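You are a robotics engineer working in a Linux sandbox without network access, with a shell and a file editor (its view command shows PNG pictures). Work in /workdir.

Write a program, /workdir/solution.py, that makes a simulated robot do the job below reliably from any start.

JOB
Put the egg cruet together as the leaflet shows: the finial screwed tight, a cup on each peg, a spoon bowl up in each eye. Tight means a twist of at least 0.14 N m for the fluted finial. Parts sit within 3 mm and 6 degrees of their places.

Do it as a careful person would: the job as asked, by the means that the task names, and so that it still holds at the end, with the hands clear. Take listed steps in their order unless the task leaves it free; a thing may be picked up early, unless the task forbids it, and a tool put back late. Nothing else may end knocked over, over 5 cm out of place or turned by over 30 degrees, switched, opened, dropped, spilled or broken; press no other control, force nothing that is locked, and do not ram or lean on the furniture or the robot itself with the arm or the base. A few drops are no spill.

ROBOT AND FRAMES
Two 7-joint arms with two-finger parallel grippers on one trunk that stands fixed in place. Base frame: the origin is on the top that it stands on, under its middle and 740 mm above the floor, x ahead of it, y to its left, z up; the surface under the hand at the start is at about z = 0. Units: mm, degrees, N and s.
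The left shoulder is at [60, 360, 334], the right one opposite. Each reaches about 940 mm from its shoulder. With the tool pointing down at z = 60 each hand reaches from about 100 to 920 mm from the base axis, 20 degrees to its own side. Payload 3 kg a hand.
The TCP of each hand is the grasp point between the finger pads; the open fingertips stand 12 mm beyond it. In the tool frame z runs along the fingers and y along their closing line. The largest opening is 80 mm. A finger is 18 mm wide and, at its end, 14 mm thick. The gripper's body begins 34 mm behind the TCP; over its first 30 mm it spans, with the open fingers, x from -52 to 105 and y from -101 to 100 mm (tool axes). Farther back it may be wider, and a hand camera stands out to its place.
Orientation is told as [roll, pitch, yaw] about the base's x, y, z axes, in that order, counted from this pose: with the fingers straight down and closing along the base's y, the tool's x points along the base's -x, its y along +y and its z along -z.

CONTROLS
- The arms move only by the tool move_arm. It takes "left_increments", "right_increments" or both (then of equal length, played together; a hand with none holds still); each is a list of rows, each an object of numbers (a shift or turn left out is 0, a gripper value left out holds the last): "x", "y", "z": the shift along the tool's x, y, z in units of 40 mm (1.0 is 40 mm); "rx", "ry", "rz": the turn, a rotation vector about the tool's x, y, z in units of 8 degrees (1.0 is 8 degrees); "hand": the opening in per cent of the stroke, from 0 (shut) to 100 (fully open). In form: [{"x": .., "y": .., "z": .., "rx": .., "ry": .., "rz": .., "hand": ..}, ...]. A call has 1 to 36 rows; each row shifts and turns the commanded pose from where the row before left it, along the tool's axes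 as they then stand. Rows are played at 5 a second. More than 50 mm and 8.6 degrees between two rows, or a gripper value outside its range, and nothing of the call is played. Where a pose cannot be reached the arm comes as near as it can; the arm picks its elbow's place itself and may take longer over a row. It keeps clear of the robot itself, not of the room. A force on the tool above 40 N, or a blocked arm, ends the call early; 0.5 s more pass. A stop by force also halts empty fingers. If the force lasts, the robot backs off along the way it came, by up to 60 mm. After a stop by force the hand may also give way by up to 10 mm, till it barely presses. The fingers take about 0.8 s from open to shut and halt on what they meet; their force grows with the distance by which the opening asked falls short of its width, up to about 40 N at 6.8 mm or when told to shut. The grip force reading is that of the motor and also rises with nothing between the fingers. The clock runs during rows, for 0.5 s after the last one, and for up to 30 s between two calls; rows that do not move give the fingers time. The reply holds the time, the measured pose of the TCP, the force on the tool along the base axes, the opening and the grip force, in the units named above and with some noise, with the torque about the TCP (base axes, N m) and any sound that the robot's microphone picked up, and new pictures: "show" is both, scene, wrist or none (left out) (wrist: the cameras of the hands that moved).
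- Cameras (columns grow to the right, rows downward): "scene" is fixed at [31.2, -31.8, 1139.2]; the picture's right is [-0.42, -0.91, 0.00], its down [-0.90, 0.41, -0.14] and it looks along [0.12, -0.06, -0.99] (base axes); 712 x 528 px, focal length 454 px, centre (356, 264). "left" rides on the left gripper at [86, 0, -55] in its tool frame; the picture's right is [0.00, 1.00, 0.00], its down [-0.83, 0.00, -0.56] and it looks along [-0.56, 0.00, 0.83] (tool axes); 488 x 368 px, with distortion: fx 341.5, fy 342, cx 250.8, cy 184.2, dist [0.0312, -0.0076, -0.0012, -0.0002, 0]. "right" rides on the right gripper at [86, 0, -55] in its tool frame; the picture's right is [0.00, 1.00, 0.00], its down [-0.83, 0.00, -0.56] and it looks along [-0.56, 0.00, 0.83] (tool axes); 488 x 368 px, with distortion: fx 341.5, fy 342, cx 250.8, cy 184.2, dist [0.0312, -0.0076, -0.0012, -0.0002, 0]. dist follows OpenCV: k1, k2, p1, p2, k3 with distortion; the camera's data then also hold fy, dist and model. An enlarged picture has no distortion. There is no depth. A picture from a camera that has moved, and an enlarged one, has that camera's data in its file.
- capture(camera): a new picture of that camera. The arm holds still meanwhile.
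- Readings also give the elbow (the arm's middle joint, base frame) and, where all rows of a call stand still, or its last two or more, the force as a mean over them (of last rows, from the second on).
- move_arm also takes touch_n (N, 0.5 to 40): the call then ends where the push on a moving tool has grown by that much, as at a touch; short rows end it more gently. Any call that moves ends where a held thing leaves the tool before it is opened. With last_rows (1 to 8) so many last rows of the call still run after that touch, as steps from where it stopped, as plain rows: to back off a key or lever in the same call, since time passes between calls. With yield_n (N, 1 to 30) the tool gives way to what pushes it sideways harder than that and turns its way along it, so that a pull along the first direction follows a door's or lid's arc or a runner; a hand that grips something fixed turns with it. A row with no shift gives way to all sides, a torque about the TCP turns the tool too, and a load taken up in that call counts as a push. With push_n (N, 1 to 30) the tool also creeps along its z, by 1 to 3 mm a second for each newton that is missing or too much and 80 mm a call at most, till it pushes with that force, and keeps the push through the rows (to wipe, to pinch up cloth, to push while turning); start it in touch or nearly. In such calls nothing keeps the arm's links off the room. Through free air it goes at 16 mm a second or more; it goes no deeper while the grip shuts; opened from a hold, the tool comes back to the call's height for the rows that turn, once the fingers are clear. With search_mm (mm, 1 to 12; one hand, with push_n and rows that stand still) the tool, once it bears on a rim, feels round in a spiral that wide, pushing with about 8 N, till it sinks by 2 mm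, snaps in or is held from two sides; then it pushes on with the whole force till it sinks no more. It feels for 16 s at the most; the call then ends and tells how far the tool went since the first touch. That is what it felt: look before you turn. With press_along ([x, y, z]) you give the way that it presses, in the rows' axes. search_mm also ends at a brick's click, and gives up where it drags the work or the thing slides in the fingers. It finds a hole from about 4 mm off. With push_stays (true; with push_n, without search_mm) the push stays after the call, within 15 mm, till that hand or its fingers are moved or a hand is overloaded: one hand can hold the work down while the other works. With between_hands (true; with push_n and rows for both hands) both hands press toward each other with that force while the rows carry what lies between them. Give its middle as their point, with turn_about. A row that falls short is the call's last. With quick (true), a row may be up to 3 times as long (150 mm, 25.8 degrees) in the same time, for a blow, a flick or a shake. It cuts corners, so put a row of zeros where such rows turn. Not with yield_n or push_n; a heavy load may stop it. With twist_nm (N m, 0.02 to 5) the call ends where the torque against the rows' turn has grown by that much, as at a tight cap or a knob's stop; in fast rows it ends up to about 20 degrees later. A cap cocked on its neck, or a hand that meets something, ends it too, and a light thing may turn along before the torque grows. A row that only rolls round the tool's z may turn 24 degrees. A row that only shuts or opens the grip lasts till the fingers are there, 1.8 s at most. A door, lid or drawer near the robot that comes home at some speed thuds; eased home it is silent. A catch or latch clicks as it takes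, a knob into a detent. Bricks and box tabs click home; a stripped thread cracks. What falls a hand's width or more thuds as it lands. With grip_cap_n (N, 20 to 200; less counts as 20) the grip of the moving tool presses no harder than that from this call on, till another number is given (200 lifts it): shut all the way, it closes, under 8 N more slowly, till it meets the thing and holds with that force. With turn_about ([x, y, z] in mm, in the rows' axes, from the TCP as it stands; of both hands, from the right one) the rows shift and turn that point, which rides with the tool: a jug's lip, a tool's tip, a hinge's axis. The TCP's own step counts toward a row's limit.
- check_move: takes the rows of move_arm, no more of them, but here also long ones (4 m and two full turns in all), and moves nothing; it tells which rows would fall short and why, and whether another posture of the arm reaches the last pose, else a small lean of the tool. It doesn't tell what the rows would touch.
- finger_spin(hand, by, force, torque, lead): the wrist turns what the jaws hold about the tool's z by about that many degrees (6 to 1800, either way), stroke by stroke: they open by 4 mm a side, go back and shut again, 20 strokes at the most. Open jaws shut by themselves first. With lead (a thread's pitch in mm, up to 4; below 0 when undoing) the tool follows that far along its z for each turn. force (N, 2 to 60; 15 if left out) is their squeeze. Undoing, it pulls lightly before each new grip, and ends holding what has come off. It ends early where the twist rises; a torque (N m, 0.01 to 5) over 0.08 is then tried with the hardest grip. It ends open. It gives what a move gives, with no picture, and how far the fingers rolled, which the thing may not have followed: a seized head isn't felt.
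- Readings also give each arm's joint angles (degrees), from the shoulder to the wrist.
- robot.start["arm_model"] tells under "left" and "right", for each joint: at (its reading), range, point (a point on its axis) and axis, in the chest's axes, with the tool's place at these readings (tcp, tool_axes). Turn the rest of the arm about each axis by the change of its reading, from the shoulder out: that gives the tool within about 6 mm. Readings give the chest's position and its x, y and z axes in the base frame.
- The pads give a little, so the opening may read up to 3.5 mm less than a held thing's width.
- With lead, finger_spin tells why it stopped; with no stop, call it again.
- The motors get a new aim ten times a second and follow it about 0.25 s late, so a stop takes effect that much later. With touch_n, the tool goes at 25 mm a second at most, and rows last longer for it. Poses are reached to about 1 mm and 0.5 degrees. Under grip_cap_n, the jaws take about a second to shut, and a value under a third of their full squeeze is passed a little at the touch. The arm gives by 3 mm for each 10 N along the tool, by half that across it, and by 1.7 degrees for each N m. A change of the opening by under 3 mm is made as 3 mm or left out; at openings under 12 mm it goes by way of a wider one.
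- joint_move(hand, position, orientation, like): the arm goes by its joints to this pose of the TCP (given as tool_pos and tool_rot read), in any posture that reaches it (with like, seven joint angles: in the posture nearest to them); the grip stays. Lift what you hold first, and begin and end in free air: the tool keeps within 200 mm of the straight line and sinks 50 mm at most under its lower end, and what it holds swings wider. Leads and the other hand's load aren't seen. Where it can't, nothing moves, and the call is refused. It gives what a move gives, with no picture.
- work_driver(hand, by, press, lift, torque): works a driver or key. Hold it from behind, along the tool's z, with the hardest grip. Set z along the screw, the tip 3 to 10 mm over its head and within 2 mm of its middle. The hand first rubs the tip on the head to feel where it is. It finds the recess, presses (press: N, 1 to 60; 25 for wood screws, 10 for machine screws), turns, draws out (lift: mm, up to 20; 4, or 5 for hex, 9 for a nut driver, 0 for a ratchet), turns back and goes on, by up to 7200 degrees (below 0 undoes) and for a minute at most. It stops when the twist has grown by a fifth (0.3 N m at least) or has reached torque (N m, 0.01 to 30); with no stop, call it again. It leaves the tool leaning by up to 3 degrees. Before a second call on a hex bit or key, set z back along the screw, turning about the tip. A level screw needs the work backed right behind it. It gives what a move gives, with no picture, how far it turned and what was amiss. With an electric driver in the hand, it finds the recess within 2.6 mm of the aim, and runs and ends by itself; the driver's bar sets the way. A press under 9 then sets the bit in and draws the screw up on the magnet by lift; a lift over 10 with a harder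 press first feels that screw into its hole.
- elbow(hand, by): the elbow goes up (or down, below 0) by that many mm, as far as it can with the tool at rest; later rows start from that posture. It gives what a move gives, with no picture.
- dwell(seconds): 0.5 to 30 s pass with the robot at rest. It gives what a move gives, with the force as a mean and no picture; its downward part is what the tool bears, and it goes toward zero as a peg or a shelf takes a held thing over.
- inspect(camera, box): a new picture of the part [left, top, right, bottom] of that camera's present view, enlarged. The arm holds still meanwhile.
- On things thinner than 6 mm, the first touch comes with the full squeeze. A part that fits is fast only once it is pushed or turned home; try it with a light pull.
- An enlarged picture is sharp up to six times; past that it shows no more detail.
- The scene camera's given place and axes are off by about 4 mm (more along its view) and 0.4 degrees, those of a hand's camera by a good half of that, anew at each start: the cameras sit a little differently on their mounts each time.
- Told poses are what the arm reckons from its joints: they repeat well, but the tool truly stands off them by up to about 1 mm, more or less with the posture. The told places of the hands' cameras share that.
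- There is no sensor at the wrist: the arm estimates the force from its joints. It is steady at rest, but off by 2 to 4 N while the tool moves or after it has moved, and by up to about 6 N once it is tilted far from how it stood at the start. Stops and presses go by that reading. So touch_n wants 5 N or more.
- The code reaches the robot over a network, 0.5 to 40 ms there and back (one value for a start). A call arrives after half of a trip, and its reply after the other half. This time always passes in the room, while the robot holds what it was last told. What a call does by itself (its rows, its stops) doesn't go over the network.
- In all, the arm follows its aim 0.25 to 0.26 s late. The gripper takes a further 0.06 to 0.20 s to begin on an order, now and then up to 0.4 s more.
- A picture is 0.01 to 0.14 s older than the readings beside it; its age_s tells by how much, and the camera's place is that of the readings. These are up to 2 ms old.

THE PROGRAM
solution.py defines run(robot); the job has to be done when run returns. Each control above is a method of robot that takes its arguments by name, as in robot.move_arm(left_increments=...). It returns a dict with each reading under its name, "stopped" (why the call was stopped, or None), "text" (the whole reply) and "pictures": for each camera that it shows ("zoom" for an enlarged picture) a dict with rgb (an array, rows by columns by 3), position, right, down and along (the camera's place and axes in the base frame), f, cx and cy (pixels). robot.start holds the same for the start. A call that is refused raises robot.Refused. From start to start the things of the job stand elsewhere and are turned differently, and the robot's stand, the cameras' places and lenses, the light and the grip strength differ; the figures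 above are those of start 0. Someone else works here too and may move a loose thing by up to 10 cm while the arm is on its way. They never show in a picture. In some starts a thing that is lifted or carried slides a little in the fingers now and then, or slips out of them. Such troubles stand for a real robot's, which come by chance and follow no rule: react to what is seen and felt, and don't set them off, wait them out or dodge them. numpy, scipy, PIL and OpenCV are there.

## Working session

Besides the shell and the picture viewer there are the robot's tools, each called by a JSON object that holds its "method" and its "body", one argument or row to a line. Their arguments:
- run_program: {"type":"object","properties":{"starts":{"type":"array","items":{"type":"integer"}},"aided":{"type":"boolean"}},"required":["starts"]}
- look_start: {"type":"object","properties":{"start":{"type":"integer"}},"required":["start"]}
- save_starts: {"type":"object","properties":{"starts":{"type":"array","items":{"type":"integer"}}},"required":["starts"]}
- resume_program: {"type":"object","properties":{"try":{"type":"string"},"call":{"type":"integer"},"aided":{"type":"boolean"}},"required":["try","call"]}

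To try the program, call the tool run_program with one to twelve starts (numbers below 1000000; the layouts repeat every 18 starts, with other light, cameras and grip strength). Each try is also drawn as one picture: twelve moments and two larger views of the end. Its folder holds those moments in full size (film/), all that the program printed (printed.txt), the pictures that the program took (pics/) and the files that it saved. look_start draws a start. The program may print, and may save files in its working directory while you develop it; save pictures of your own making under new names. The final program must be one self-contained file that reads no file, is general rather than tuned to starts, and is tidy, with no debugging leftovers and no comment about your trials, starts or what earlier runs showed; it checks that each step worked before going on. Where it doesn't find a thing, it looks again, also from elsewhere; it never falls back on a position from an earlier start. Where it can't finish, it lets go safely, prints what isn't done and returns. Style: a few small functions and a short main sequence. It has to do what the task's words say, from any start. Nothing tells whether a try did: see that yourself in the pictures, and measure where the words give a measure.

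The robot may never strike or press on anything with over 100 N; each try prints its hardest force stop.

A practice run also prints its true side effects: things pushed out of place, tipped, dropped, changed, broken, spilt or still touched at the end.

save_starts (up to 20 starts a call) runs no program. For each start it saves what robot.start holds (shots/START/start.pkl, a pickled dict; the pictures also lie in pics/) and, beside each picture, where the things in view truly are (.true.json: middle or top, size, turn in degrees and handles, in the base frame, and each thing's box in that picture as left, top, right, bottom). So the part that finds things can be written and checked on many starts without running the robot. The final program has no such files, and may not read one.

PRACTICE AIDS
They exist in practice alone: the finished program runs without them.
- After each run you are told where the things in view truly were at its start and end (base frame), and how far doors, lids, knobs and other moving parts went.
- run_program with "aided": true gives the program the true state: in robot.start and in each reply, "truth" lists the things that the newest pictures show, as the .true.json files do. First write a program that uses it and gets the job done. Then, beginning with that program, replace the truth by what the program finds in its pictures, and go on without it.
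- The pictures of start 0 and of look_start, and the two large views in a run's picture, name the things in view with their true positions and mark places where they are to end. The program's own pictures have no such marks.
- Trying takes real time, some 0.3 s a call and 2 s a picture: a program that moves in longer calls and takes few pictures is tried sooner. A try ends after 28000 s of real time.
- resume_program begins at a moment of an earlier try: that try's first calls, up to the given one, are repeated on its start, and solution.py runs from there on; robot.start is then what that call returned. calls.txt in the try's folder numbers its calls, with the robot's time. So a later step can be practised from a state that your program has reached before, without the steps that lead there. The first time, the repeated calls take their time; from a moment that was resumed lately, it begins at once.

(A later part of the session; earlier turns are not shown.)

View /workdir/v/m0.png

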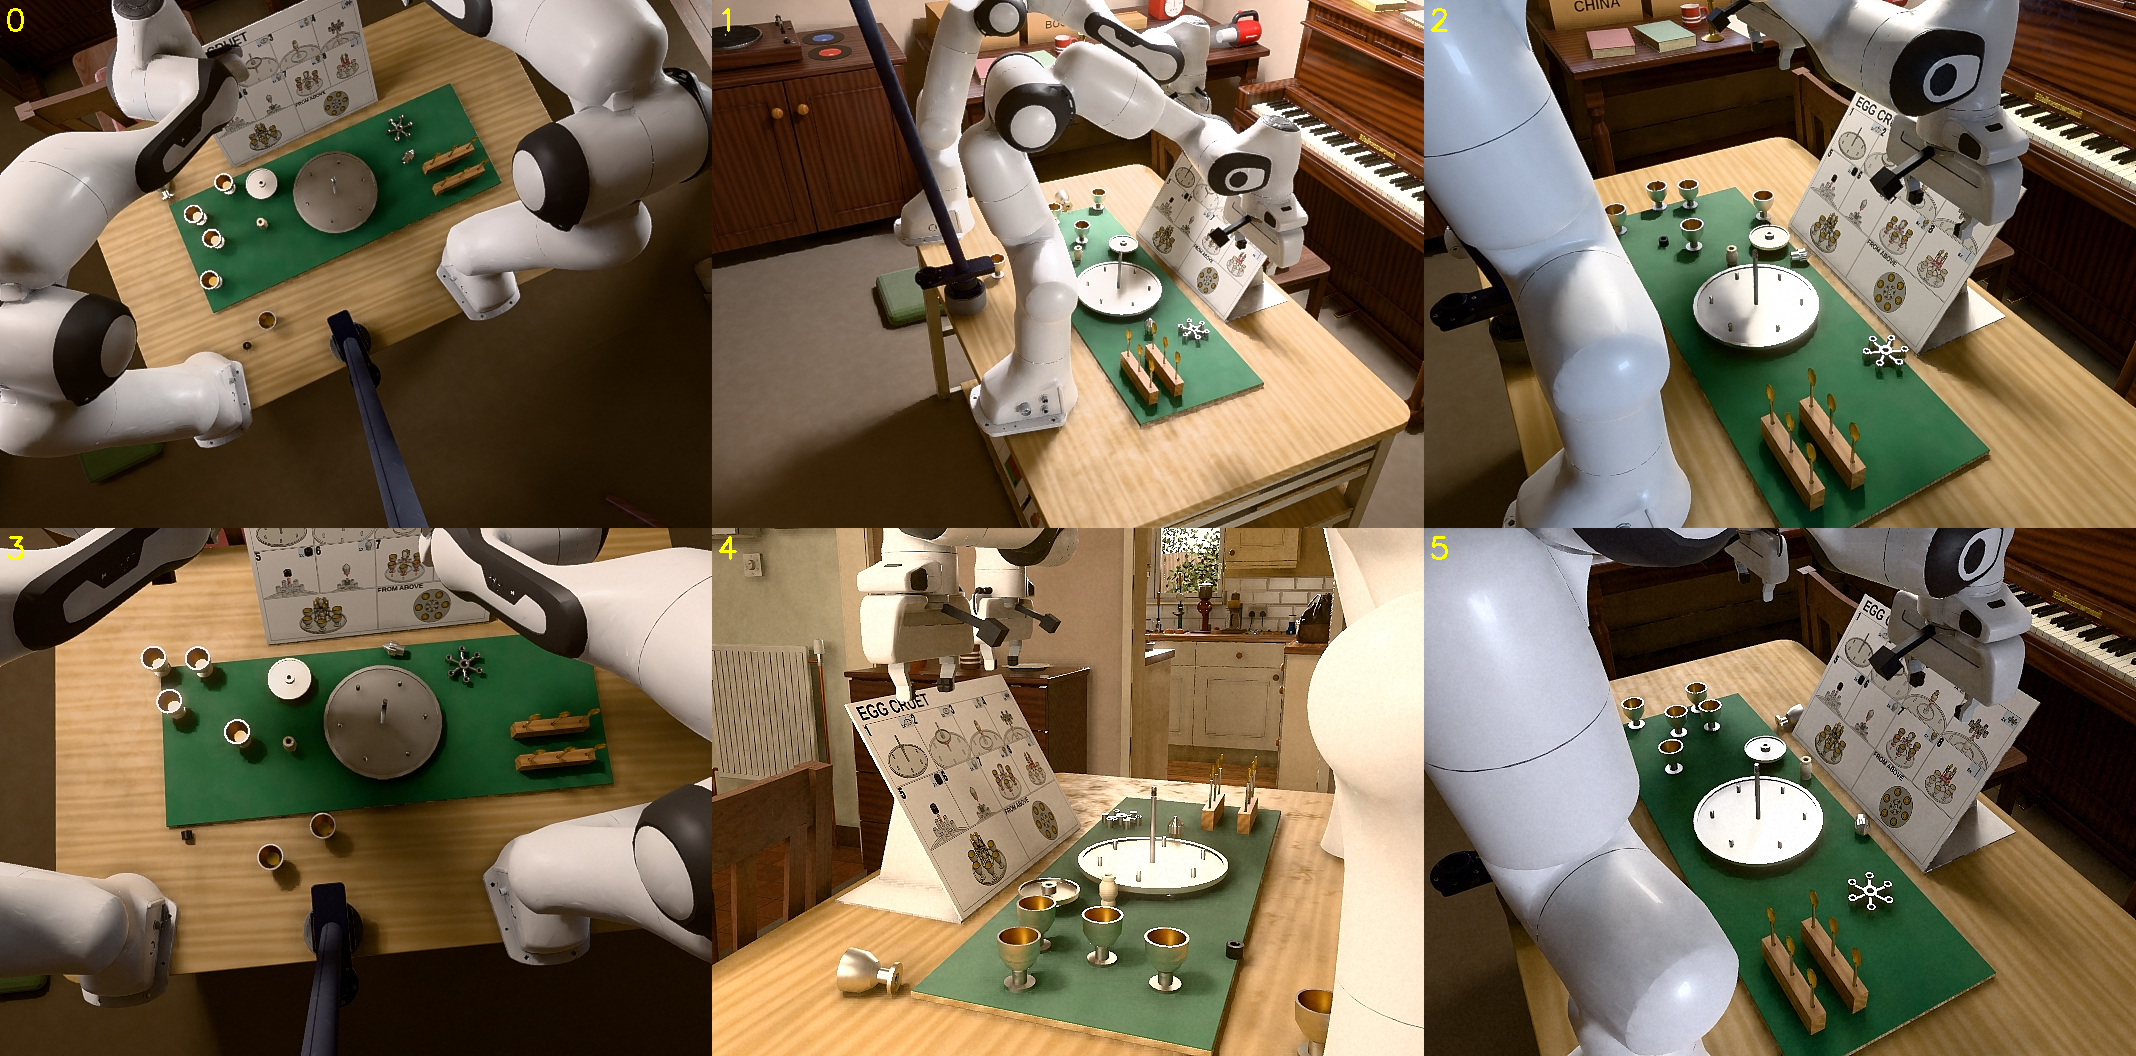

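View /workdir/v/m1.png

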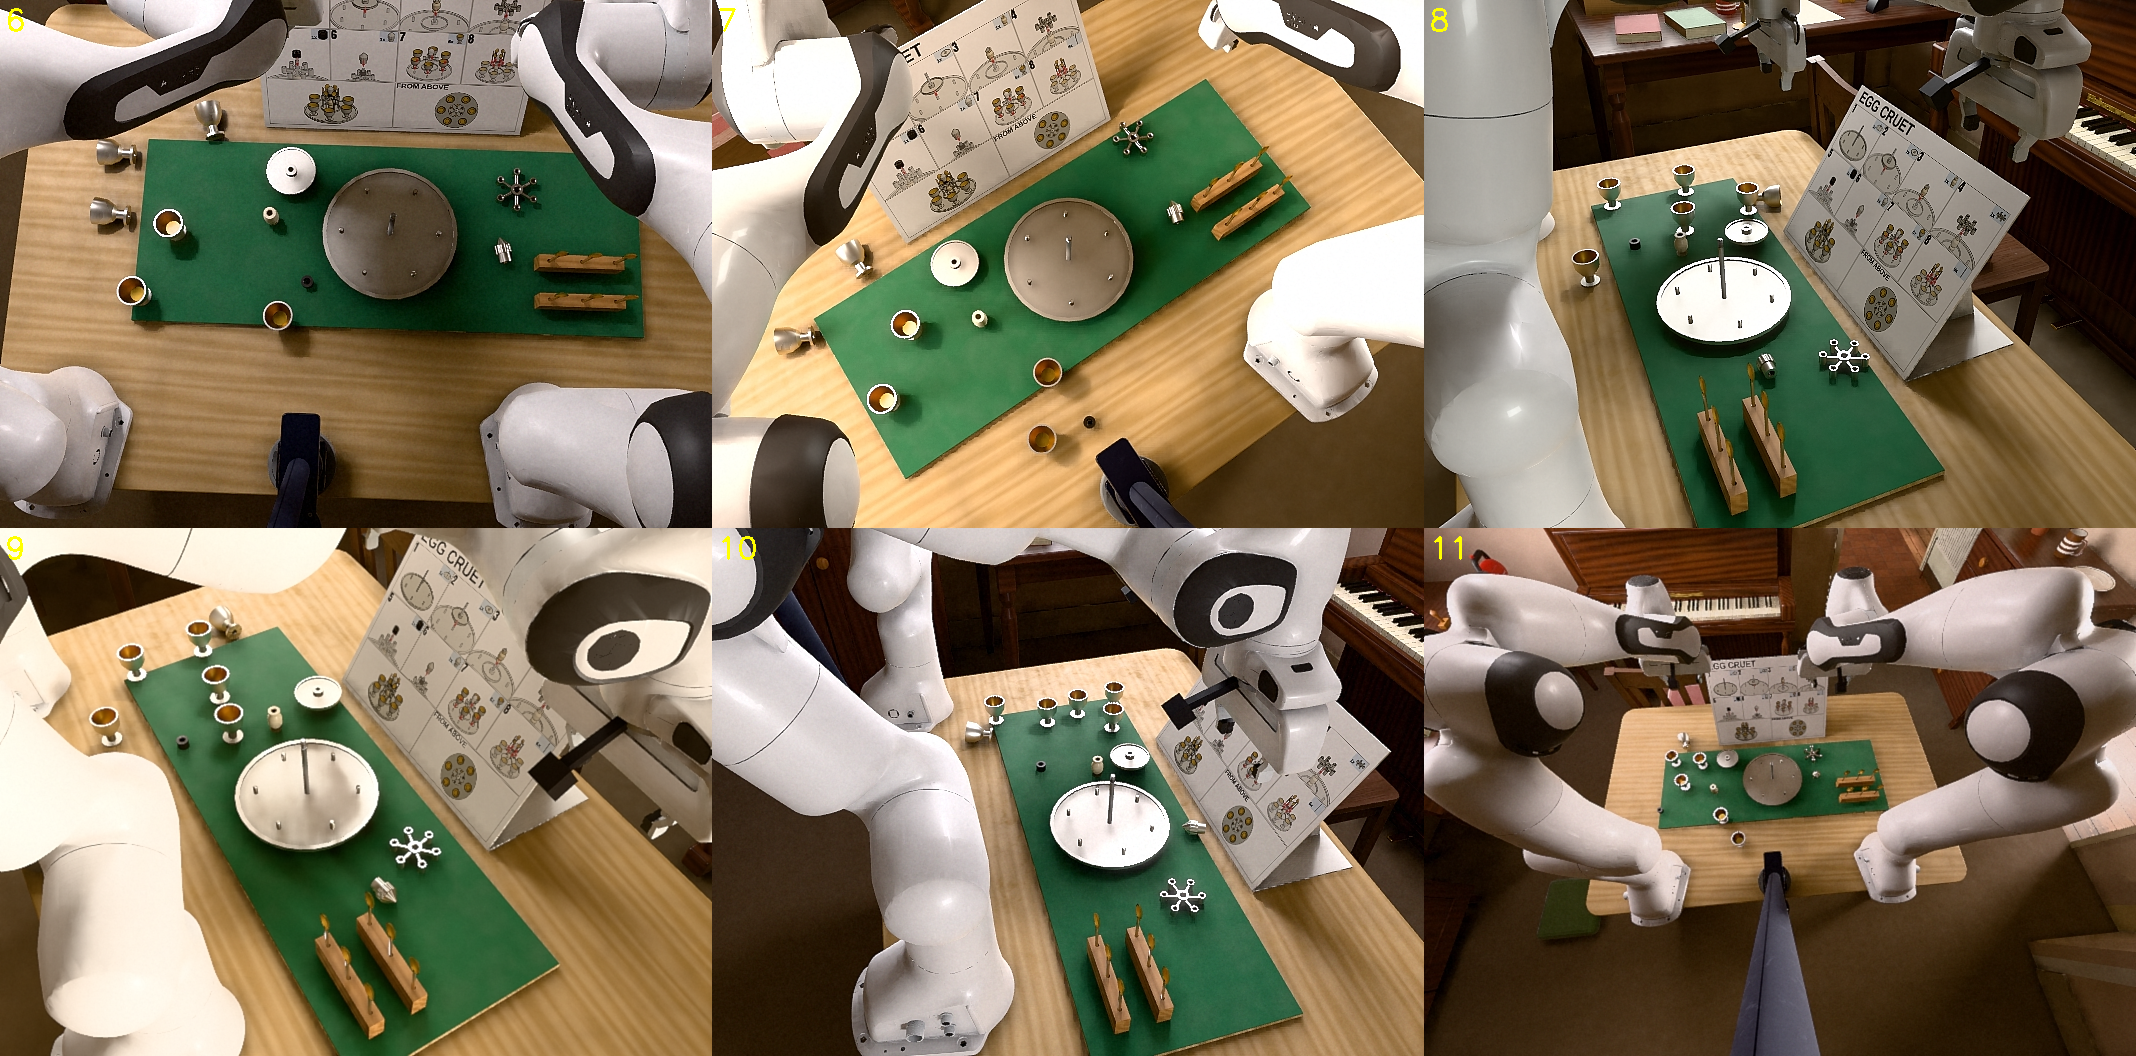

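View /workdir/v/m2.png

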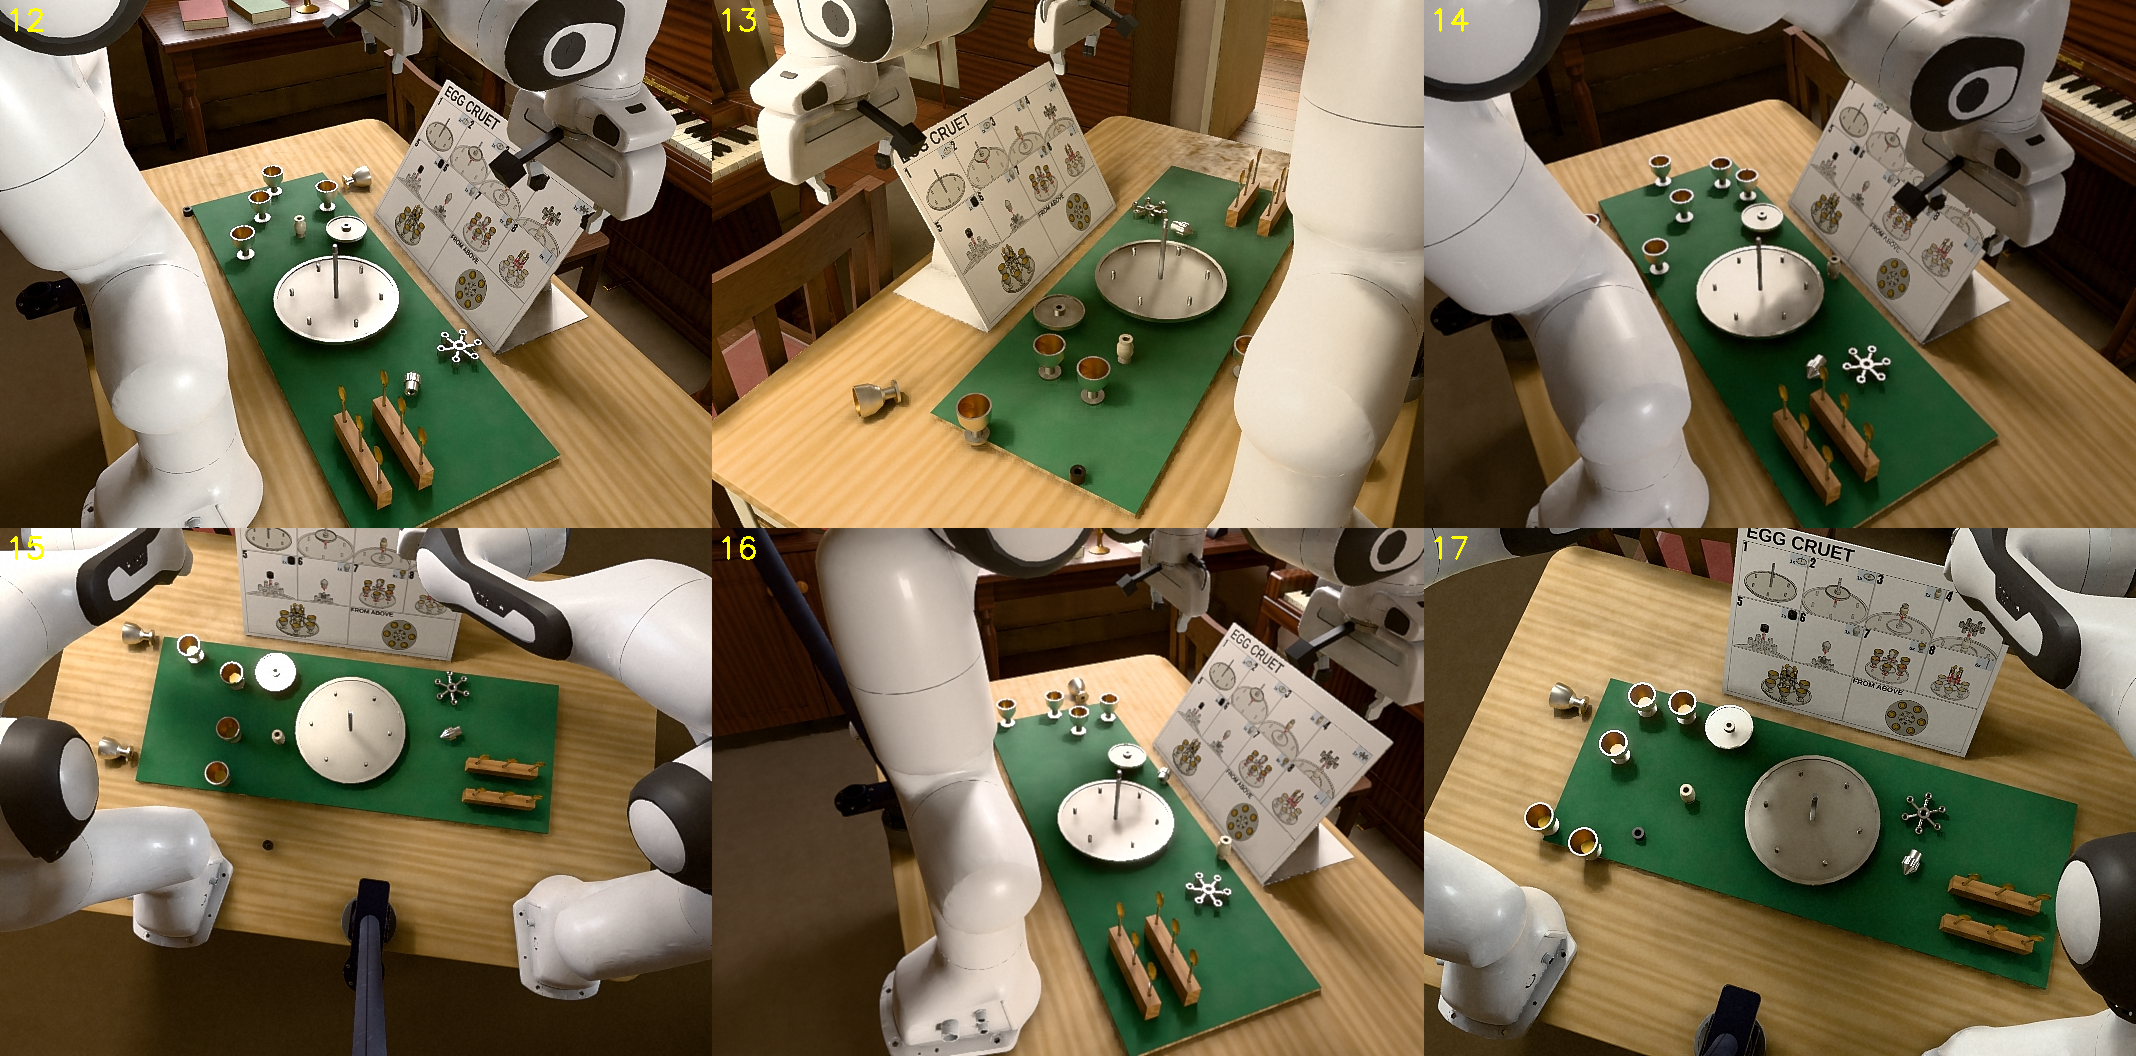

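```bash
cd /workdir; cat > lib0.py <<'EOF'
import numpy as np, cv2, pickle
from scipy.spatial.transform import Rotation as Rot
DOWN = np.diag([-1.0, 1.0, -1.0])
def ori(roll=0, pitch=0, yaw=0):
    return Rot.from_euler('xyz', [roll, pitch, yaw], degrees=True).as_matrix() @ DOWN
class Arm:
    def __init__(s, robot, side):
        s.robot, s.side = robot, side
        s.read(robot.start)
        s.cp, s.cR = s.p.copy(), s.R.copy()
    def read(s, r):
        s.p = np.array(r[s.side + '_tool_pos'], float)
        s.R = ori(*r[s.side + '_tool_rot'])
        s.last = r
        return r
    def rows(s, p0, R0, p, R, step=45, turn=8, hand=None):
        rv = Rot.from_matrix(R0.T @ R).as_rotvec(degrees=True)
        n = int(max(1, np.ceil(np.linalg.norm(p - p0) / step), np.ceil(np.linalg.norm(rv) / turn)))
        out, Rc = [], R0
        for i in range(n):
            d = Rc.T @ (p - p0) / n / 40
            row = dict(zip(['x', 'y', 'z', 'rx', 'ry', 'rz'], map(float, [*d, *(rv / n / 8)])))
            if hand is not None: row['hand'] = hand
            out.append(row)
            Rc = Rc @ Rot.from_rotvec(rv / n, degrees=True).as_matrix()
        return out
    def go(s, p, R=None, step=45, turn=8, hand=None, **kw):
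        p = np.array(p, float); R = s.cR if R is None else R
        rows = s.rows(s.cp, s.cR, p, R, step, turn, hand)
        for i in range(0, len(rows), 36):
            r = s.read(s.robot.move_arm(**{s.side + '_increments': rows[i:i + 36]}, **kw))
            if r['stopped']: break
        s.cp, s.cR = p, R
        print(s.side, 'go', p.round(1), '->', s.p, r[s.side + '_tool_rot'], 't', r['time'], r['stopped'], r[s.side + '_ft_force'], r[s.side+'_finger_gap'])
        return r
EOF
cat lib0.py > solution.py; cat >> solution.py <<'EOF'
def run(robot):
    import os,sys
    print(os.getcwd(), os.listdir('.'), sys.version)
    print(robot.start.get('truth'))
    L, R = Arm(robot, 'left'), Arm(robot, 'right')
    L.go([400, 250, 380], ori())
    r = R.go([400, -120, 330], ori(0, -25, 0), show='both')
    print(r['text']); print(r.keys())
    r = robot.capture(camera='right'); print(r['text'])
    for b in ([100,60,250,170],[240,60,390,170],[100,150,250,260],[240,150,390,260]):
        r = robot.inspect(camera='right', box=b); print(r['text'], {k:(v if k!='rgb' else v.shape) for k,v in r['pictures']['zoom'].items()})
    R.go([420, -120, 330], ori(0, 0, 0))
    r = R.go([380, -120, 300], ori(0, 30, 0), show='wrist')
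    print(r.get('truth'))
    r = R.go([380, -350, 300], ori(0, 30, 0), show='wrist')
    r = L.go([380, 150, 300], ori(0, 30, 0), show='wrist')
    r = L.go([180, 100, 300], ori(0, 30, 0), show='wrist')
EOF
```

```text
(no output)
```

{"method": "run_program", "body": {
  "starts": [0],
  "aided": true
}}

```text
start 0: the program ran to its end; ended at 11 s after 12 calls; force stops 0; side effects: none; picture: runs/002_start0/film.png
truly, at the start (base frame, mm): spoon rest middle [450.0, 40.0, 24.0], turned -90.0 degrees; cream column middle [356.0, 79.0, 29.0], turned 113.0 degrees; spoon carrier middle [442.0, -339.0, 17.0], turned -66.0 degrees; black collar middle [97.0, 234.0, 7.0], turned -72.0 degrees; plated egg cup middle [273.0, 243.0, 36.0], turned 65.0 degrees; egg spoon middle [254.0, -365.0, 65.0], turned -90.0 degrees; plated egg cup middle [130.0, 158.0, 27.0], turned 52.0 degrees; egg spoon middle [254.0, -415.0, 65.0], turned -90.0 degrees; plated egg cup middle [438.0, 218.0, 36.0], turned -117.0 degrees; egg spoon middle [254.0, -465.0, 65.0], turned -90.0 degrees; plated egg cup middle [546.0, 272.0, 19.0], turned 4.0 degrees; egg spoon middle [314.0, -366.0, 65.0], turned -90.0 degrees; plated egg cup middle [481.0, 121.0, 36.0], turned 83.0 degrees; egg spoon middle [314.0, -415.0, 65.0], turned -90.0 degrees; plated egg cup middle [364.0, 200.0, 36.0], turned 132.0 degrees; egg spoon middle [314.0, -465.0, 65.0], turned -90.0 degrees
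truly, at the end (base frame, mm): spoon rest middle [450.0, 40.0, 24.0], turned -90.0 degrees; cream column middle [356.0, 79.0, 29.0], turned 113.0 degrees; spoon carrier middle [442.0, -339.0, 17.0], turned -66.0 degrees; black collar middle [97.0, 234.0, 7.0], turned -72.0 degrees; plated egg cup middle [273.0, 243.0, 36.0], turned 65.0 degrees; egg spoon middle [254.0, -365.0, 65.0], turned -90.0 degrees; plated egg cup middle [130.0, 158.0, 27.0], turned 52.0 degrees; egg spoon middle [254.0, -415.0, 65.0], turned -90.0 degrees; egg spoon middle [254.0, -465.0, 65.0], turned -90.0 degrees; plated egg cup middle [546.0, 272.0, 19.0], turned 4.0 degrees; egg spoon middle [314.0, -366.0, 65.0], turned -90.0 degrees; plated egg cup middle [481.0, 121.0, 36.0], turned 83.0 degrees; egg spoon middle [314.0, -415.0, 65.0], turned -90.0 degrees; plated egg cup middle [364.0, 200.0, 36.0], turned 132.0 degrees; egg spoon middle [314.0, -465.0, 65.0], turned -90.0 degrees; fluted finial middle [365.0, -329.0, 22.0], turned 37.0 degrees
spoon rest', 'centre': [450.0, 40.0, 24.0], 'size': [76.0, 76.0, 30.0], 'yaw': -90.0, 'tilt': 0, 'foot_top_z': [9.0, 39.0]}, {'name': 'cream column', 'centre': [356.0, 79.0, 29.0], 'size': [21.0, 21.0, 40.0], 'yaw': 113.0, 'tilt': 0, 'foot_top_z': [9.0, 49.0]}, {'name': 'spoon carrier', 'centre': [442.0, -339.0, 17.0], 'size': [62.0, 71.0, 16.0], 'yaw': -66.0, 'tilt': 0, 'foot_top_z': [9.0, 25.0]}, {'name': 'black collar', 'centre': [97.0, 234.0, 7.0], 'size': [18.0, 18.0, 14.0], 'yaw': -72.0, 'tilt': 0, 'foot_top_z': [0.0, 14.0]}, {'name': 'plated egg cup', 'centre': [273.0, 243.0, 36.0], 'size': [44.0, 42.0, 54.0], 'yaw': 65.0, 'tilt': 0, 'foot_top_z': [9.0, 63.0]}, {'name': 'egg spoon', 'centre': [254.0, -365.0, 65.0], 'size': [20.0, 5.0,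 111.0], 'yaw': -90.0, 'tilt': 1, 'foot_top_z': [9.0, 120.0]}, {'name': 'plated egg cup', 'centre': [130.0, 158.0, 27.0], 'size': [44.0, 42.0, 54.0], 'yaw': 52.0, 'tilt': 0, 'foot_top_z': [0.0, 54.0]}, {'name': 'egg spoon', 'centre': [254.0, -415.0, 65.0], 'size': [20.0, 5.0, 111.0], 'yaw': -90.0, 'tilt': 1, 'foot_top_z': [9.0, 120.0]}, {'name': 'plated egg cup', 'centre': [438.0, 218.0, 36.0], 'size': [44.0, 42.0, 54.0], 'yaw': -117.0, 'tilt': 0, 'foot_top_z': [9.0, 63.0]}, {'name': 'egg spoon', 'centre': [254.0, -465.0, 65.0], 'size': [20.0, 5.0, 111.0], 'yaw': -90.0, 'tilt': 1, 'foot_top_z': [9.0, 120.0]}, {'name': 'plated egg cup', 'centre': [546.0, 272.0, 19.0], 'size': [44.0, 42.0, 54.0], 'yaw': 4.0, 'tilt': 81, 'foot_top_z': [-7.0, 45.0]}, {'name': 'egg spoon', 'centre': [314.0, -366.0, 65.0], 'size': [20.0, 5.0, 111.0], 'yaw': -90.0, 'tilt': 1, 'foot_top_z': [9.0, 120.0]}, {'name': 'plated egg cup', 'centre': [481.0, 121.0, 36.0], 'size': [44.0, 42.0, 54.0], 'yaw': 83.0, 'tilt': 0, 'foot_top_z': [9.0, 63.0]}, {'name': 'egg spoon', 'centre': [314.0, -415.0, 65.0], 'size': [20.0, 5.0, 111.0], 'yaw': -90.0, 'tilt': 1, 'foot_top_z': [9.0, 120.0]}, {'name': 'plated egg cup', 'centre': [364.0, 200.0, 36.0], 'size': [44.0, 42.0, 54.0], 'yaw': 132.0, 'tilt': 0, 'foot_top_z': [9.0, 63.0]}, {'name': 'egg spoon', 'centre': [314.0, -465.0, 65.0], 'size': [20.0, 5.0, 111.0], 'yaw': -90.0, 'tilt': 1, 'foot_top_z': [9.0, 120.0]}]
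right go [ 380. -350.  300.] -> [ 379.5 -350.2  300.1] [0.1, 30.0, 0.0] t 8.5 None [2.4, 3.2, 1.3] 80.0
left go [380. 150. 300.] -> [380.  148.9 299.7] [0.2, 29.9, -0.1] t 9.8 None [-0.5, 1.1, 0.5] 80.0
left go [180. 100. 300.] -> [179.6  99.7 299.6] [0.1, 29.6, 0.0] t 11.4 None [-1.2, 1.3, 0.0] 80.0
```

```bash
cd /workdir; ls -R runs/002_start0; cat runs/002_start0/calls.txt | cut -c1-200; cut -c1-400 runs/002_start0/printed.txt | head -90
```

```text
runs/002_start0:
calls.txt
film
film.png
pics
printed.txt
solution.py

runs/002_start0/film:
00_0s.png
01_0s.png
02_4s.png
03_4s.png
04_4s.png
05_4s.png
06_10s.png
07_10s.png
08_10s.png
09_10s.png
10_11s.png
11_11s.png

runs/002_start0/pics:
000_left.json
000_left.png
000_right.json
000_right.png
000_scene.json
000_scene.png
002_right.json
002_right.png
002_scene.json
002_scene.png
003_right.json
003_right.png
004_zoom.json
004_zoom.png
005_zoom.json
005_zoom.png
006_zoom.json
006_zoom.png
007_zoom.json
007_zoom.png
009_right.json
009_right.png
010_right.json
010_right.png
011_left.json
011_left.png
013_left.json
013_left.png
1 1.8 s move_arm
2 3.9 s move_arm
3 4.0 s capture
4 4.0 s inspect
5 4.0 s inspect
6 4.0 s inspect
7 4.1 s inspect
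8 5.4 s move_arm
9 6.8 s move_arm
10 8.5 s move_arm
11 9.8 s move_arm
12 11.4 s move_arm
/workdir/runs/002_start0 ['.link', 'solution.py', 'printed.txt', 'pics'] 3.13.15 (main, Aug  5 2026, 12:25:43) [GCC 15.3.0]
[{'name': 'spoon rest', 'centre': [450.0, 40.0, 24.0], 'size': [76.0, 76.0, 30.0], 'yaw': -90.0, 'tilt': 0, 'foot_top_z': [9.0, 39.0]}, {'name': 'cream column', 'centre': [356.0, 79.0, 29.0], 'size': [21.0, 21.0, 40.0], 'yaw': 113.0, 'tilt': 0, 'foot_top_z': [9.0, 49.0]}, {'name': 'spoon carrier', 'centre': [442.0, -339.0, 17.0], 'size': [62.0, 71.0, 16.0], 'yaw': -66.0, 'tilt': 0, 'foot_top_z': [
left go [400. 250. 380.] -> [399.3 249.6 379.8] [-0.2, -0.2, 0.0] t 1.8 None [-0.6, 0.0, 0.4] 80.0
right go [ 400. -120.  330.] -> [ 399.  -120.4  329.8] [0.0, -25.2, -0.1] t 3.9 None [-0.4, 0.2, 1.2] 80.0
time: 3.9
left_tool_pos: [399.8, 249.4, 379.8]
left_tool_rot: [0.0, 0.0, 0.0]
left_ft_force: [-0.3, -0.2, 1.1]
left_ft_torque: [-0.13, -0.21, 0.23]
left_finger_gap: 80.0
left_finger_force: 0.1
left_joint angles: [18.8, -36.2, -0.6, 145.8, -0.4, 70.5, 18.4]
left_elbow: [-53.0, 400.0, 638.0]
right_tool_pos: [399.0, -120.4, 329.8]
right_tool_rot: [0.0, -25.2, -0.1]
right_ft_force: [-0.4, 0.2, 1.2]
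right_ft_torque: [0.02, 0.11, -0.11]
right_finger_gap: 80.0
right_finger_force: 0.1
right_joint angles: [8.2, -37.5, 32.1, 157.4, 6.2, 35.2, 33.8]
right_elbow: [-82.1, -336.0, 626.9]
right joints allow a turn about the tool's z of: [120.0, -290.0]
chest position: [-0.2, 0.0, 334.1]
chest axes: [[1.0, 0.0, 0.0], [0.0, 1.0, 0.0], [0.0, 0.0, 1.0]]
dict_keys(['stopped', 'text', 'time', 'left_tool_pos', 'left_tool_rot', 'left_ft_force', 'left_ft_torque', 'left_finger_gap', 'left_finger_force', 'left_joint angles', 'left_elbow', 'right_tool_pos', 'right_tool_rot', 'right_ft_force', 'right_ft_torque', 'right_finger_gap', 'right_finger_force', 'right_joint angles', 'right_elbow', "right joints allow a turn about the tool's z of", 'chest position
taken
3.27 times; it has an f, cx and cy of its own {'position': array([ 297.9, -120.5,  343.8]), 'right': array([1.e-04, 1.e+00, 6.e-04]), 'down': array([ 5.087e-01, -6.000e-04,  8.609e-01]), 'along': array([ 8.609e-01,  3.000e-04, -5.087e-01]), 'f': 1117.8, 'cx': 490.6, 'cy': 411.0, 'age_s': 0.019, 'rgb': (372, 488, 3)}
3.27 times; it has an f, cx and cy of its own {'position': array([ 297.9, -120.6,  343.8]), 'right': array([-3.e-04,  1.e+00,  9.e-04]), 'down': array([ 5.089e-01, -6.000e-04,  8.608e-01]), 'along': array([ 8.608e-01,  7.000e-04, -5.089e-01]), 'f': 1116.0, 'cx': 35.2, 'cy': 410.6, 'age_s': 0.049, 'rgb': (372, 488, 3)}
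3.27 times; it has an f, cx and cy of its own {'position': array([ 298. , -120.6,  343.8]), 'right': array([-5.0e-04,  1.0e+00,  1.1e-03]), 'down': array([ 5.091e-01, -7.000e-04,  8.607e-01]), 'along': array([ 0.8607,  0.001 , -0.5091]), 'f': 1117.8, 'cx': 490.6, 'cy': 118.0, 'age_s': 0.046, 'rgb': (372, 488, 3)}
3.27 times; it has an f, cx and cy of its own {'position': array([ 298. , -120.7,  343.9]), 'right': array([-8.0e-04,  1.0e+00,  1.4e-03]), 'down': array([ 5.093e-01, -8.000e-04,  8.605e-01]), 'along': array([ 0.8605,  0.0013, -0.5093]), 'f': 1116.0, 'cx': 35.2, 'cy': 118.2, 'age_s': 0.019, 'rgb': (372, 488, 3)}
right go [ 420. -120.  330.] -> [ 419.6 -120.3  329.6] [-0.2, 0.1, 0.3] t 5.4 None [2.2, -0.1, 0.7] 80.0
right go [ 380. -120.  300.] -> [ 379.7 -119.8  300.7] [0.2, 29.7, 0.1] t 6.8 None [1.6, 0.5, 1.6] 80.0
[{'name': 'spoon rest', 'centre': [450.0, 40.0, 24.0], 'size': [76.0, 76.0, 30.0], 'yaw': -90.0, 'tilt': 0, 'foot_top_z': [9.0, 39.0]}, {'name': 'cream column', 'centre': [356.0, 79.0, 29.0], 'size': [21.0, 21.0, 40.0], 'yaw': 113.0, 'tilt': 0, 'foot_top_z': [9.0, 49.0]}, {'name': 'spoon carrier', 'centre': [442.0, -339.0, 17.0], 'size': [62.0, 71.0, 16.0], 'yaw': -66.0, 'tilt': 0, 'foot_top_z': [
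right go [ 380. -350.  300.] -> [ 379.5 -350.2  300.1] [0.1, 30.0, 0.0] t 8.5 None [2.4, 3.2, 1.3] 80.0
left go [380. 150. 300.] -> [380.  148.9 299.7] [0.2, 29.9, -0.1] t 9.8 None [-0.5, 1.1, 0.5] 80.0
left go [180. 100. 300.] -> [179.6  99.7 299.6] [0.1, 29.6, 0.0] t 11.4 None [-1.2, 1.3, 0.0] 80.0
```

```bash
cd /workdir; cat > mont.py <<'EOF'
import sys,cv2,numpy as np,glob
def mont(files,out,cols=2,scale=1.0,rot=False):
    ims=[]
    for f in files:
        im=cv2.imread(f) if isinstance(f,str) else f
        if rot: im=im[::-1,::-1].copy()
        if scale!=1: im=cv2.resize(im,None,fx=scale,fy=scale,interpolation=cv2.INTER_CUBIC if scale>1 else cv2.INTER_AREA)
        if isinstance(f,str): cv2.putText(im,f.split('/')[-1][:-4],(3,12),0,0.42,(0,255,255),1)
        ims.append(im)
    h=max(i.shape[0] for i in ims); w=max(i.shape[1] for i in ims)
    rows=(len(ims)+cols-1)//cols
    M=np.zeros((rows*h,cols*w,3),np.uint8)
    for k,im in enumerate(ims): M[k//cols*h:k//cols*h+im.shape[0],k%cols*w:k%cols*w+im.shape[1]]=im
    cv2.imwrite(out,M)
if __name__=='__main__':
    a=sys.argv[1:]; cols=int(a[0]); scale=float(a[1]); rot=a[2]=='r'
    mont(a[3:],'/workdir/v/m.png',cols,scale,rot)
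EOF
P=runs/002_start0/pics; python3 mont.py 2 1.5 r $P/007_zoom.png $P/006_zoom.png $P/005_zoom.png $P/004_zoom.png; cp v/m.png v/a.png;  python3 mont.py 3 1.3 r $P/003_right.png $P/009_right.png $P/010_right.png $P/011_left.png $P/013_left.png
```

```text
(no output)
```

View /workdir/v/a.png

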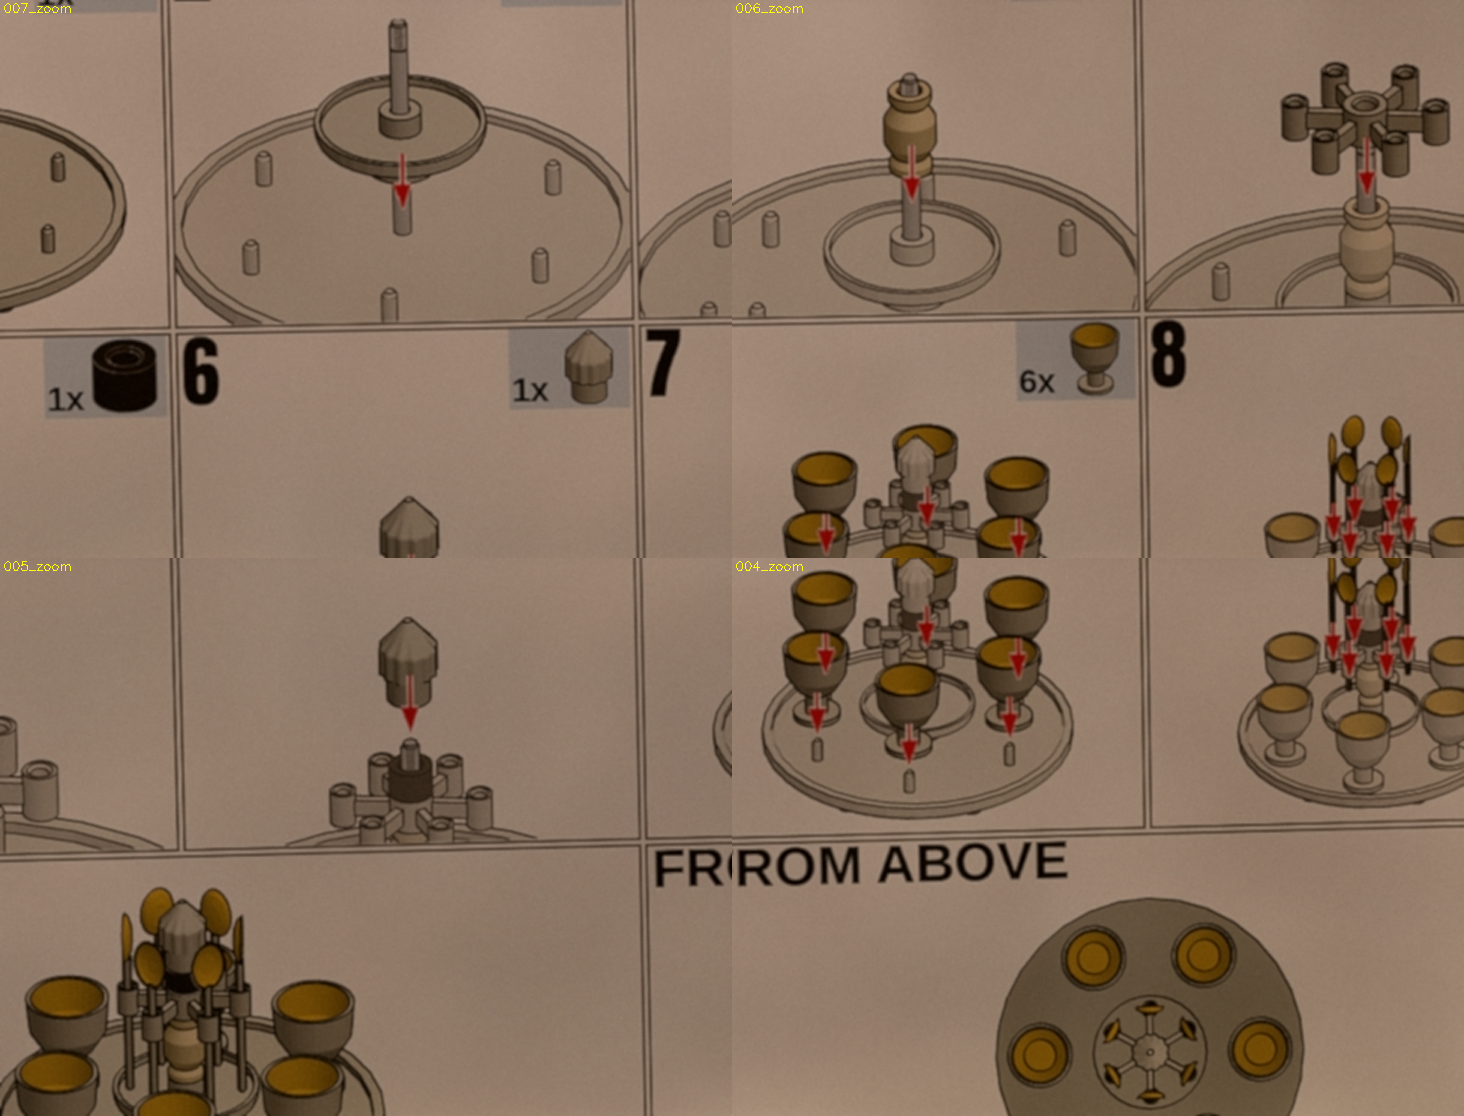

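View /workdir/v/m.png

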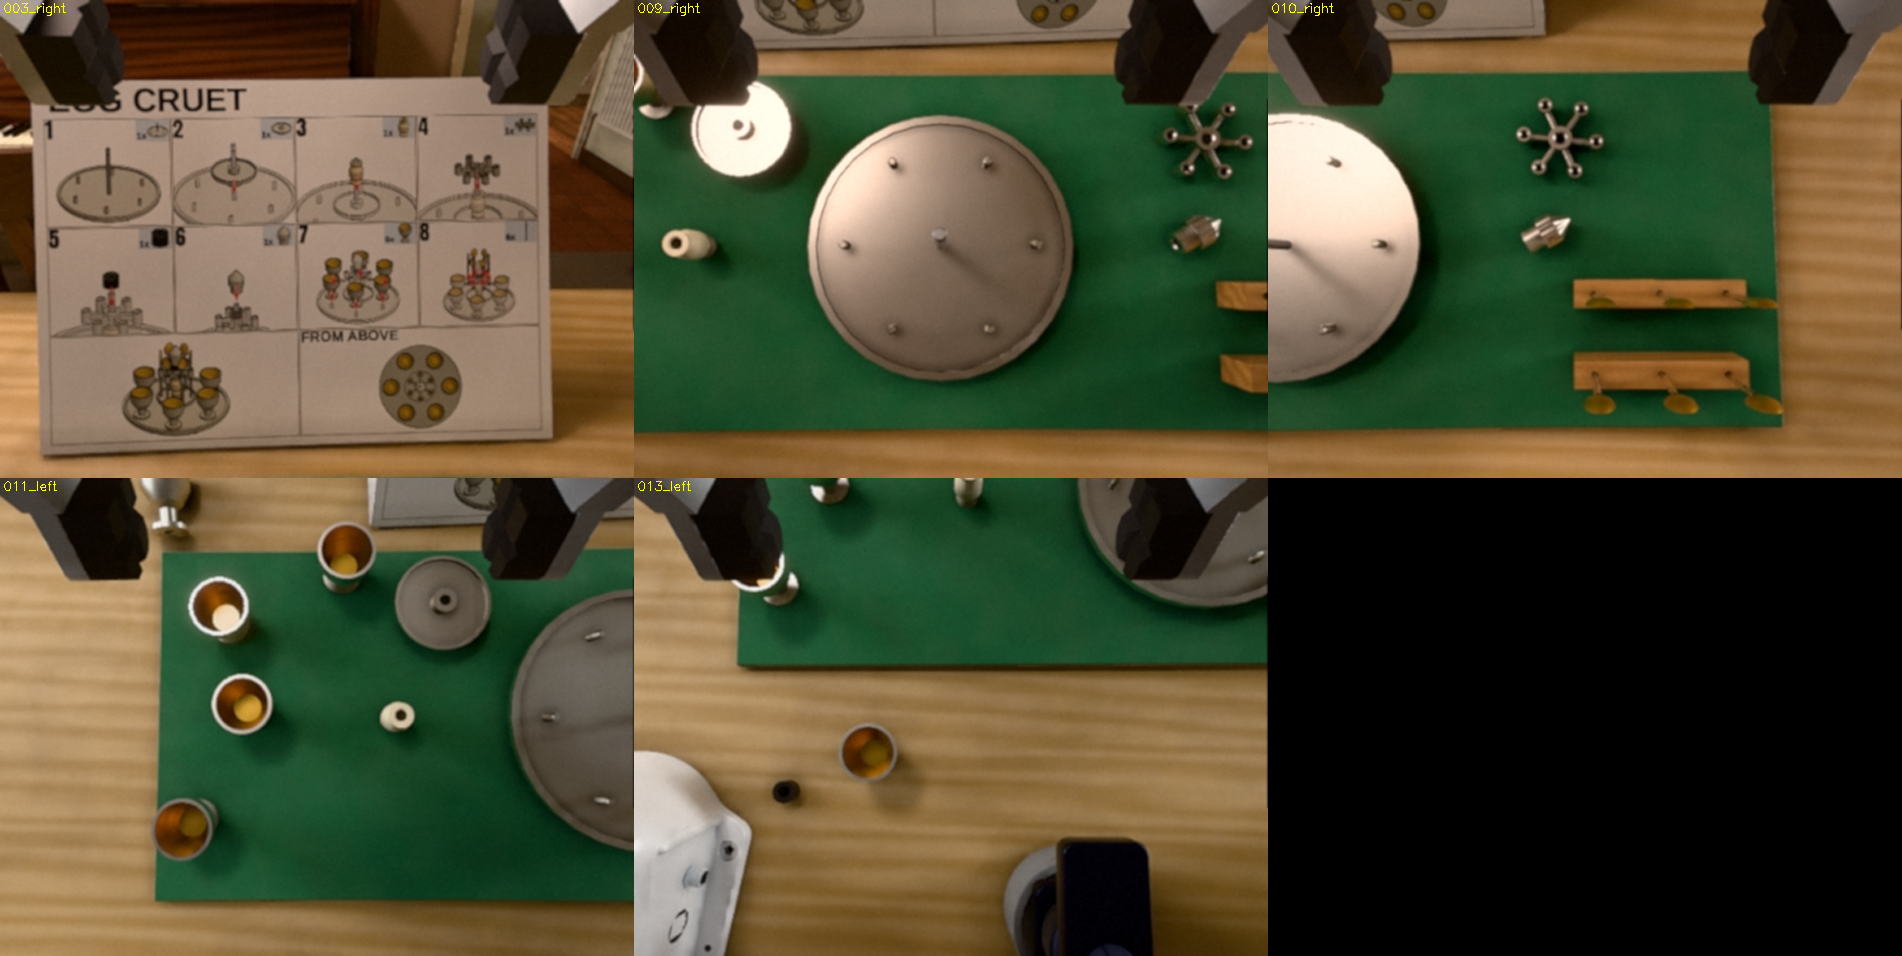

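```bash
cd /workdir; cat >> lib0.py <<'EOF'
CAM_P = np.array([86.0, 0, -55]); a_=np.radians(34.25)
CAM_R = np.array([[0,1,0],[-np.cos(a_),0,-np.sin(a_)],[-np.sin(a_),0,np.cos(a_)]]).T
def unit(v): v=np.array(v,float); return v/np.linalg.norm(v)
def cam_pose(eye, target, right=None):
    eye=np.array(eye,float); al=unit(np.array(target)-eye)
    ri=unit(np.cross([0,0,1],al)) if right is None else unit(np.array(right)-al*np.dot(right,al))
    C=np.array([ri,np.cross(al,ri),al]).T
    R=C@CAM_R.T
    return eye-R@CAM_P,R
def proj(pic,P):
    d=np.array(P,float)-pic['position']
    z=d@pic['along']
    return np.stack([d@pic['right']/z*pic['f']+pic['cx'],d@pic['down']/z*pic.get('fy',pic['f'])+pic['cy']],-1)
def zoom(robot,arm,P,size,name):
    C=arm.R@CAM_R; pic=dict(position=arm.p+arm.R@CAM_P,right=C[:,0],down=C[:,1],along=C[:,2],f=341.5,cx=250.8,cy=184.2)
    u,v=proj(pic,P); h=size/2*341.5/((np.array(P)-pic['position'])@pic['along']); w=h*488/368
    box=[max(0,int(u-w)),max(0,int(v-h)),min(488,int(u+w)),min(368,int(v+h))]
    try:
        z=robot.inspect(camera=arm.side,box=box)['pictures']['zoom']
    except Exception as e:
        print(name,box,e); return
    pickle.dump(z,open(name+'.pkl','wb')); cv2.imwrite(name+'.png',z['rgb'][...,::-1]); return z
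EOF
cat lib0.py > solution.py; cat >> solution.py <<'EOF'
def run(robot):
    L, R = Arm(robot, 'left'), Arm(robot, 'right')
    L.go([450, 400, 380], ori())
    R.go([480, -420, 330], ori(0,0,80))
    R.go(*cam_pose([440,-470,90],[420,-180,30]),show='both'); robot.dwell(seconds=1)
    R.read(robot.dwell(seconds=0.5))
    zoom(robot,R,[355,-180,29],55,'a_finial'); zoom(robot,R,[450,-180,17],65,'a_carrier')
    zoom(robot,R,[355,-20,115],60,'a_rodtop'); zoom(robot,R,[355,-20,70],160,'a_stand'); zoom(robot,R,[355,-95,25],60,'a_peg')
    R.go([450, -350, 300], ori(0,0,80))
    R.go(*cam_pose([480,-315,150],[300,-315,80],), show='both') if 0 else None
    R.go(*cam_pose([400,-200,220],[400,-200,0],[0,1,0])); R.read(robot.dwell(seconds=0.5))
    zoom(robot,R,[355,-180,29],45,'b_finial'); zoom(robot,R,[450,-180,17],80,'b_carrier')
    R.go([420,-120,330],ori(0,0,0))
    R.go(*cam_pose([355,-20,330],[355,-20,0],[0,1,0])); R.read(robot.dwell(seconds=0.5))
    zoom(robot,R,[355,-20,137],40,'b_rod'); zoom(robot,R,[355,-20,20],220,'b_stand')
    R.go([330,-315,330],ori(0,0,0))
    R.go(*cam_pose([170,-315,170],[314,-315,90],[0,1,0])); R.read(robot.dwell(seconds=0.5))
    zoom(robot,R,[314,-315,100],50,'b_spoon'); zoom(robot,R,[314,-315,70],130,'b_spoon2')
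    R.go([400,-250,350],ori(0,0,0))
    L.go([450, 450, 300], ori(0,0,-90))
    L.go(*cam_pose([400,560,100],[400,188,30]),show='both'); L.read(robot.dwell(seconds=0.5))
    zoom(robot,L,[327,188,29],65,'a_column'); zoom(robot,L,[459,336,36],70,'a_cup'); zoom(robot,L,[268,375,16],35,'a_collar'); zoom(robot,L,[450,140,24],70,'a_rest')
    L.go([450, 450, 300], ori(0,0,-90))
    L.go(*cam_pose([400,500,250],[400,-250,350])); L.read(robot.dwell(seconds=0.5))
    R.go([400,-50,300],ori(0,0,0)); R.read(robot.dwell(seconds=0.5))
    zoom(robot,L,[390,-50,360],220,'hand_side'); zoom(robot,L,[390,-50,450],420,'hand_side2')
    print(R.p,R.last['right_tool_rot'])
    R.go([400,-50,300],ori(0,0,-90)); R.read(robot.dwell(seconds=0.5))
    zoom(robot,L,[400,-50,360],220,'hand_front'); zoom(robot,L,[400,-50,310],100,'hand_front2')
    print(R.p,R.last['right_tool_rot'])
EOF
```

```text
(no output)
```

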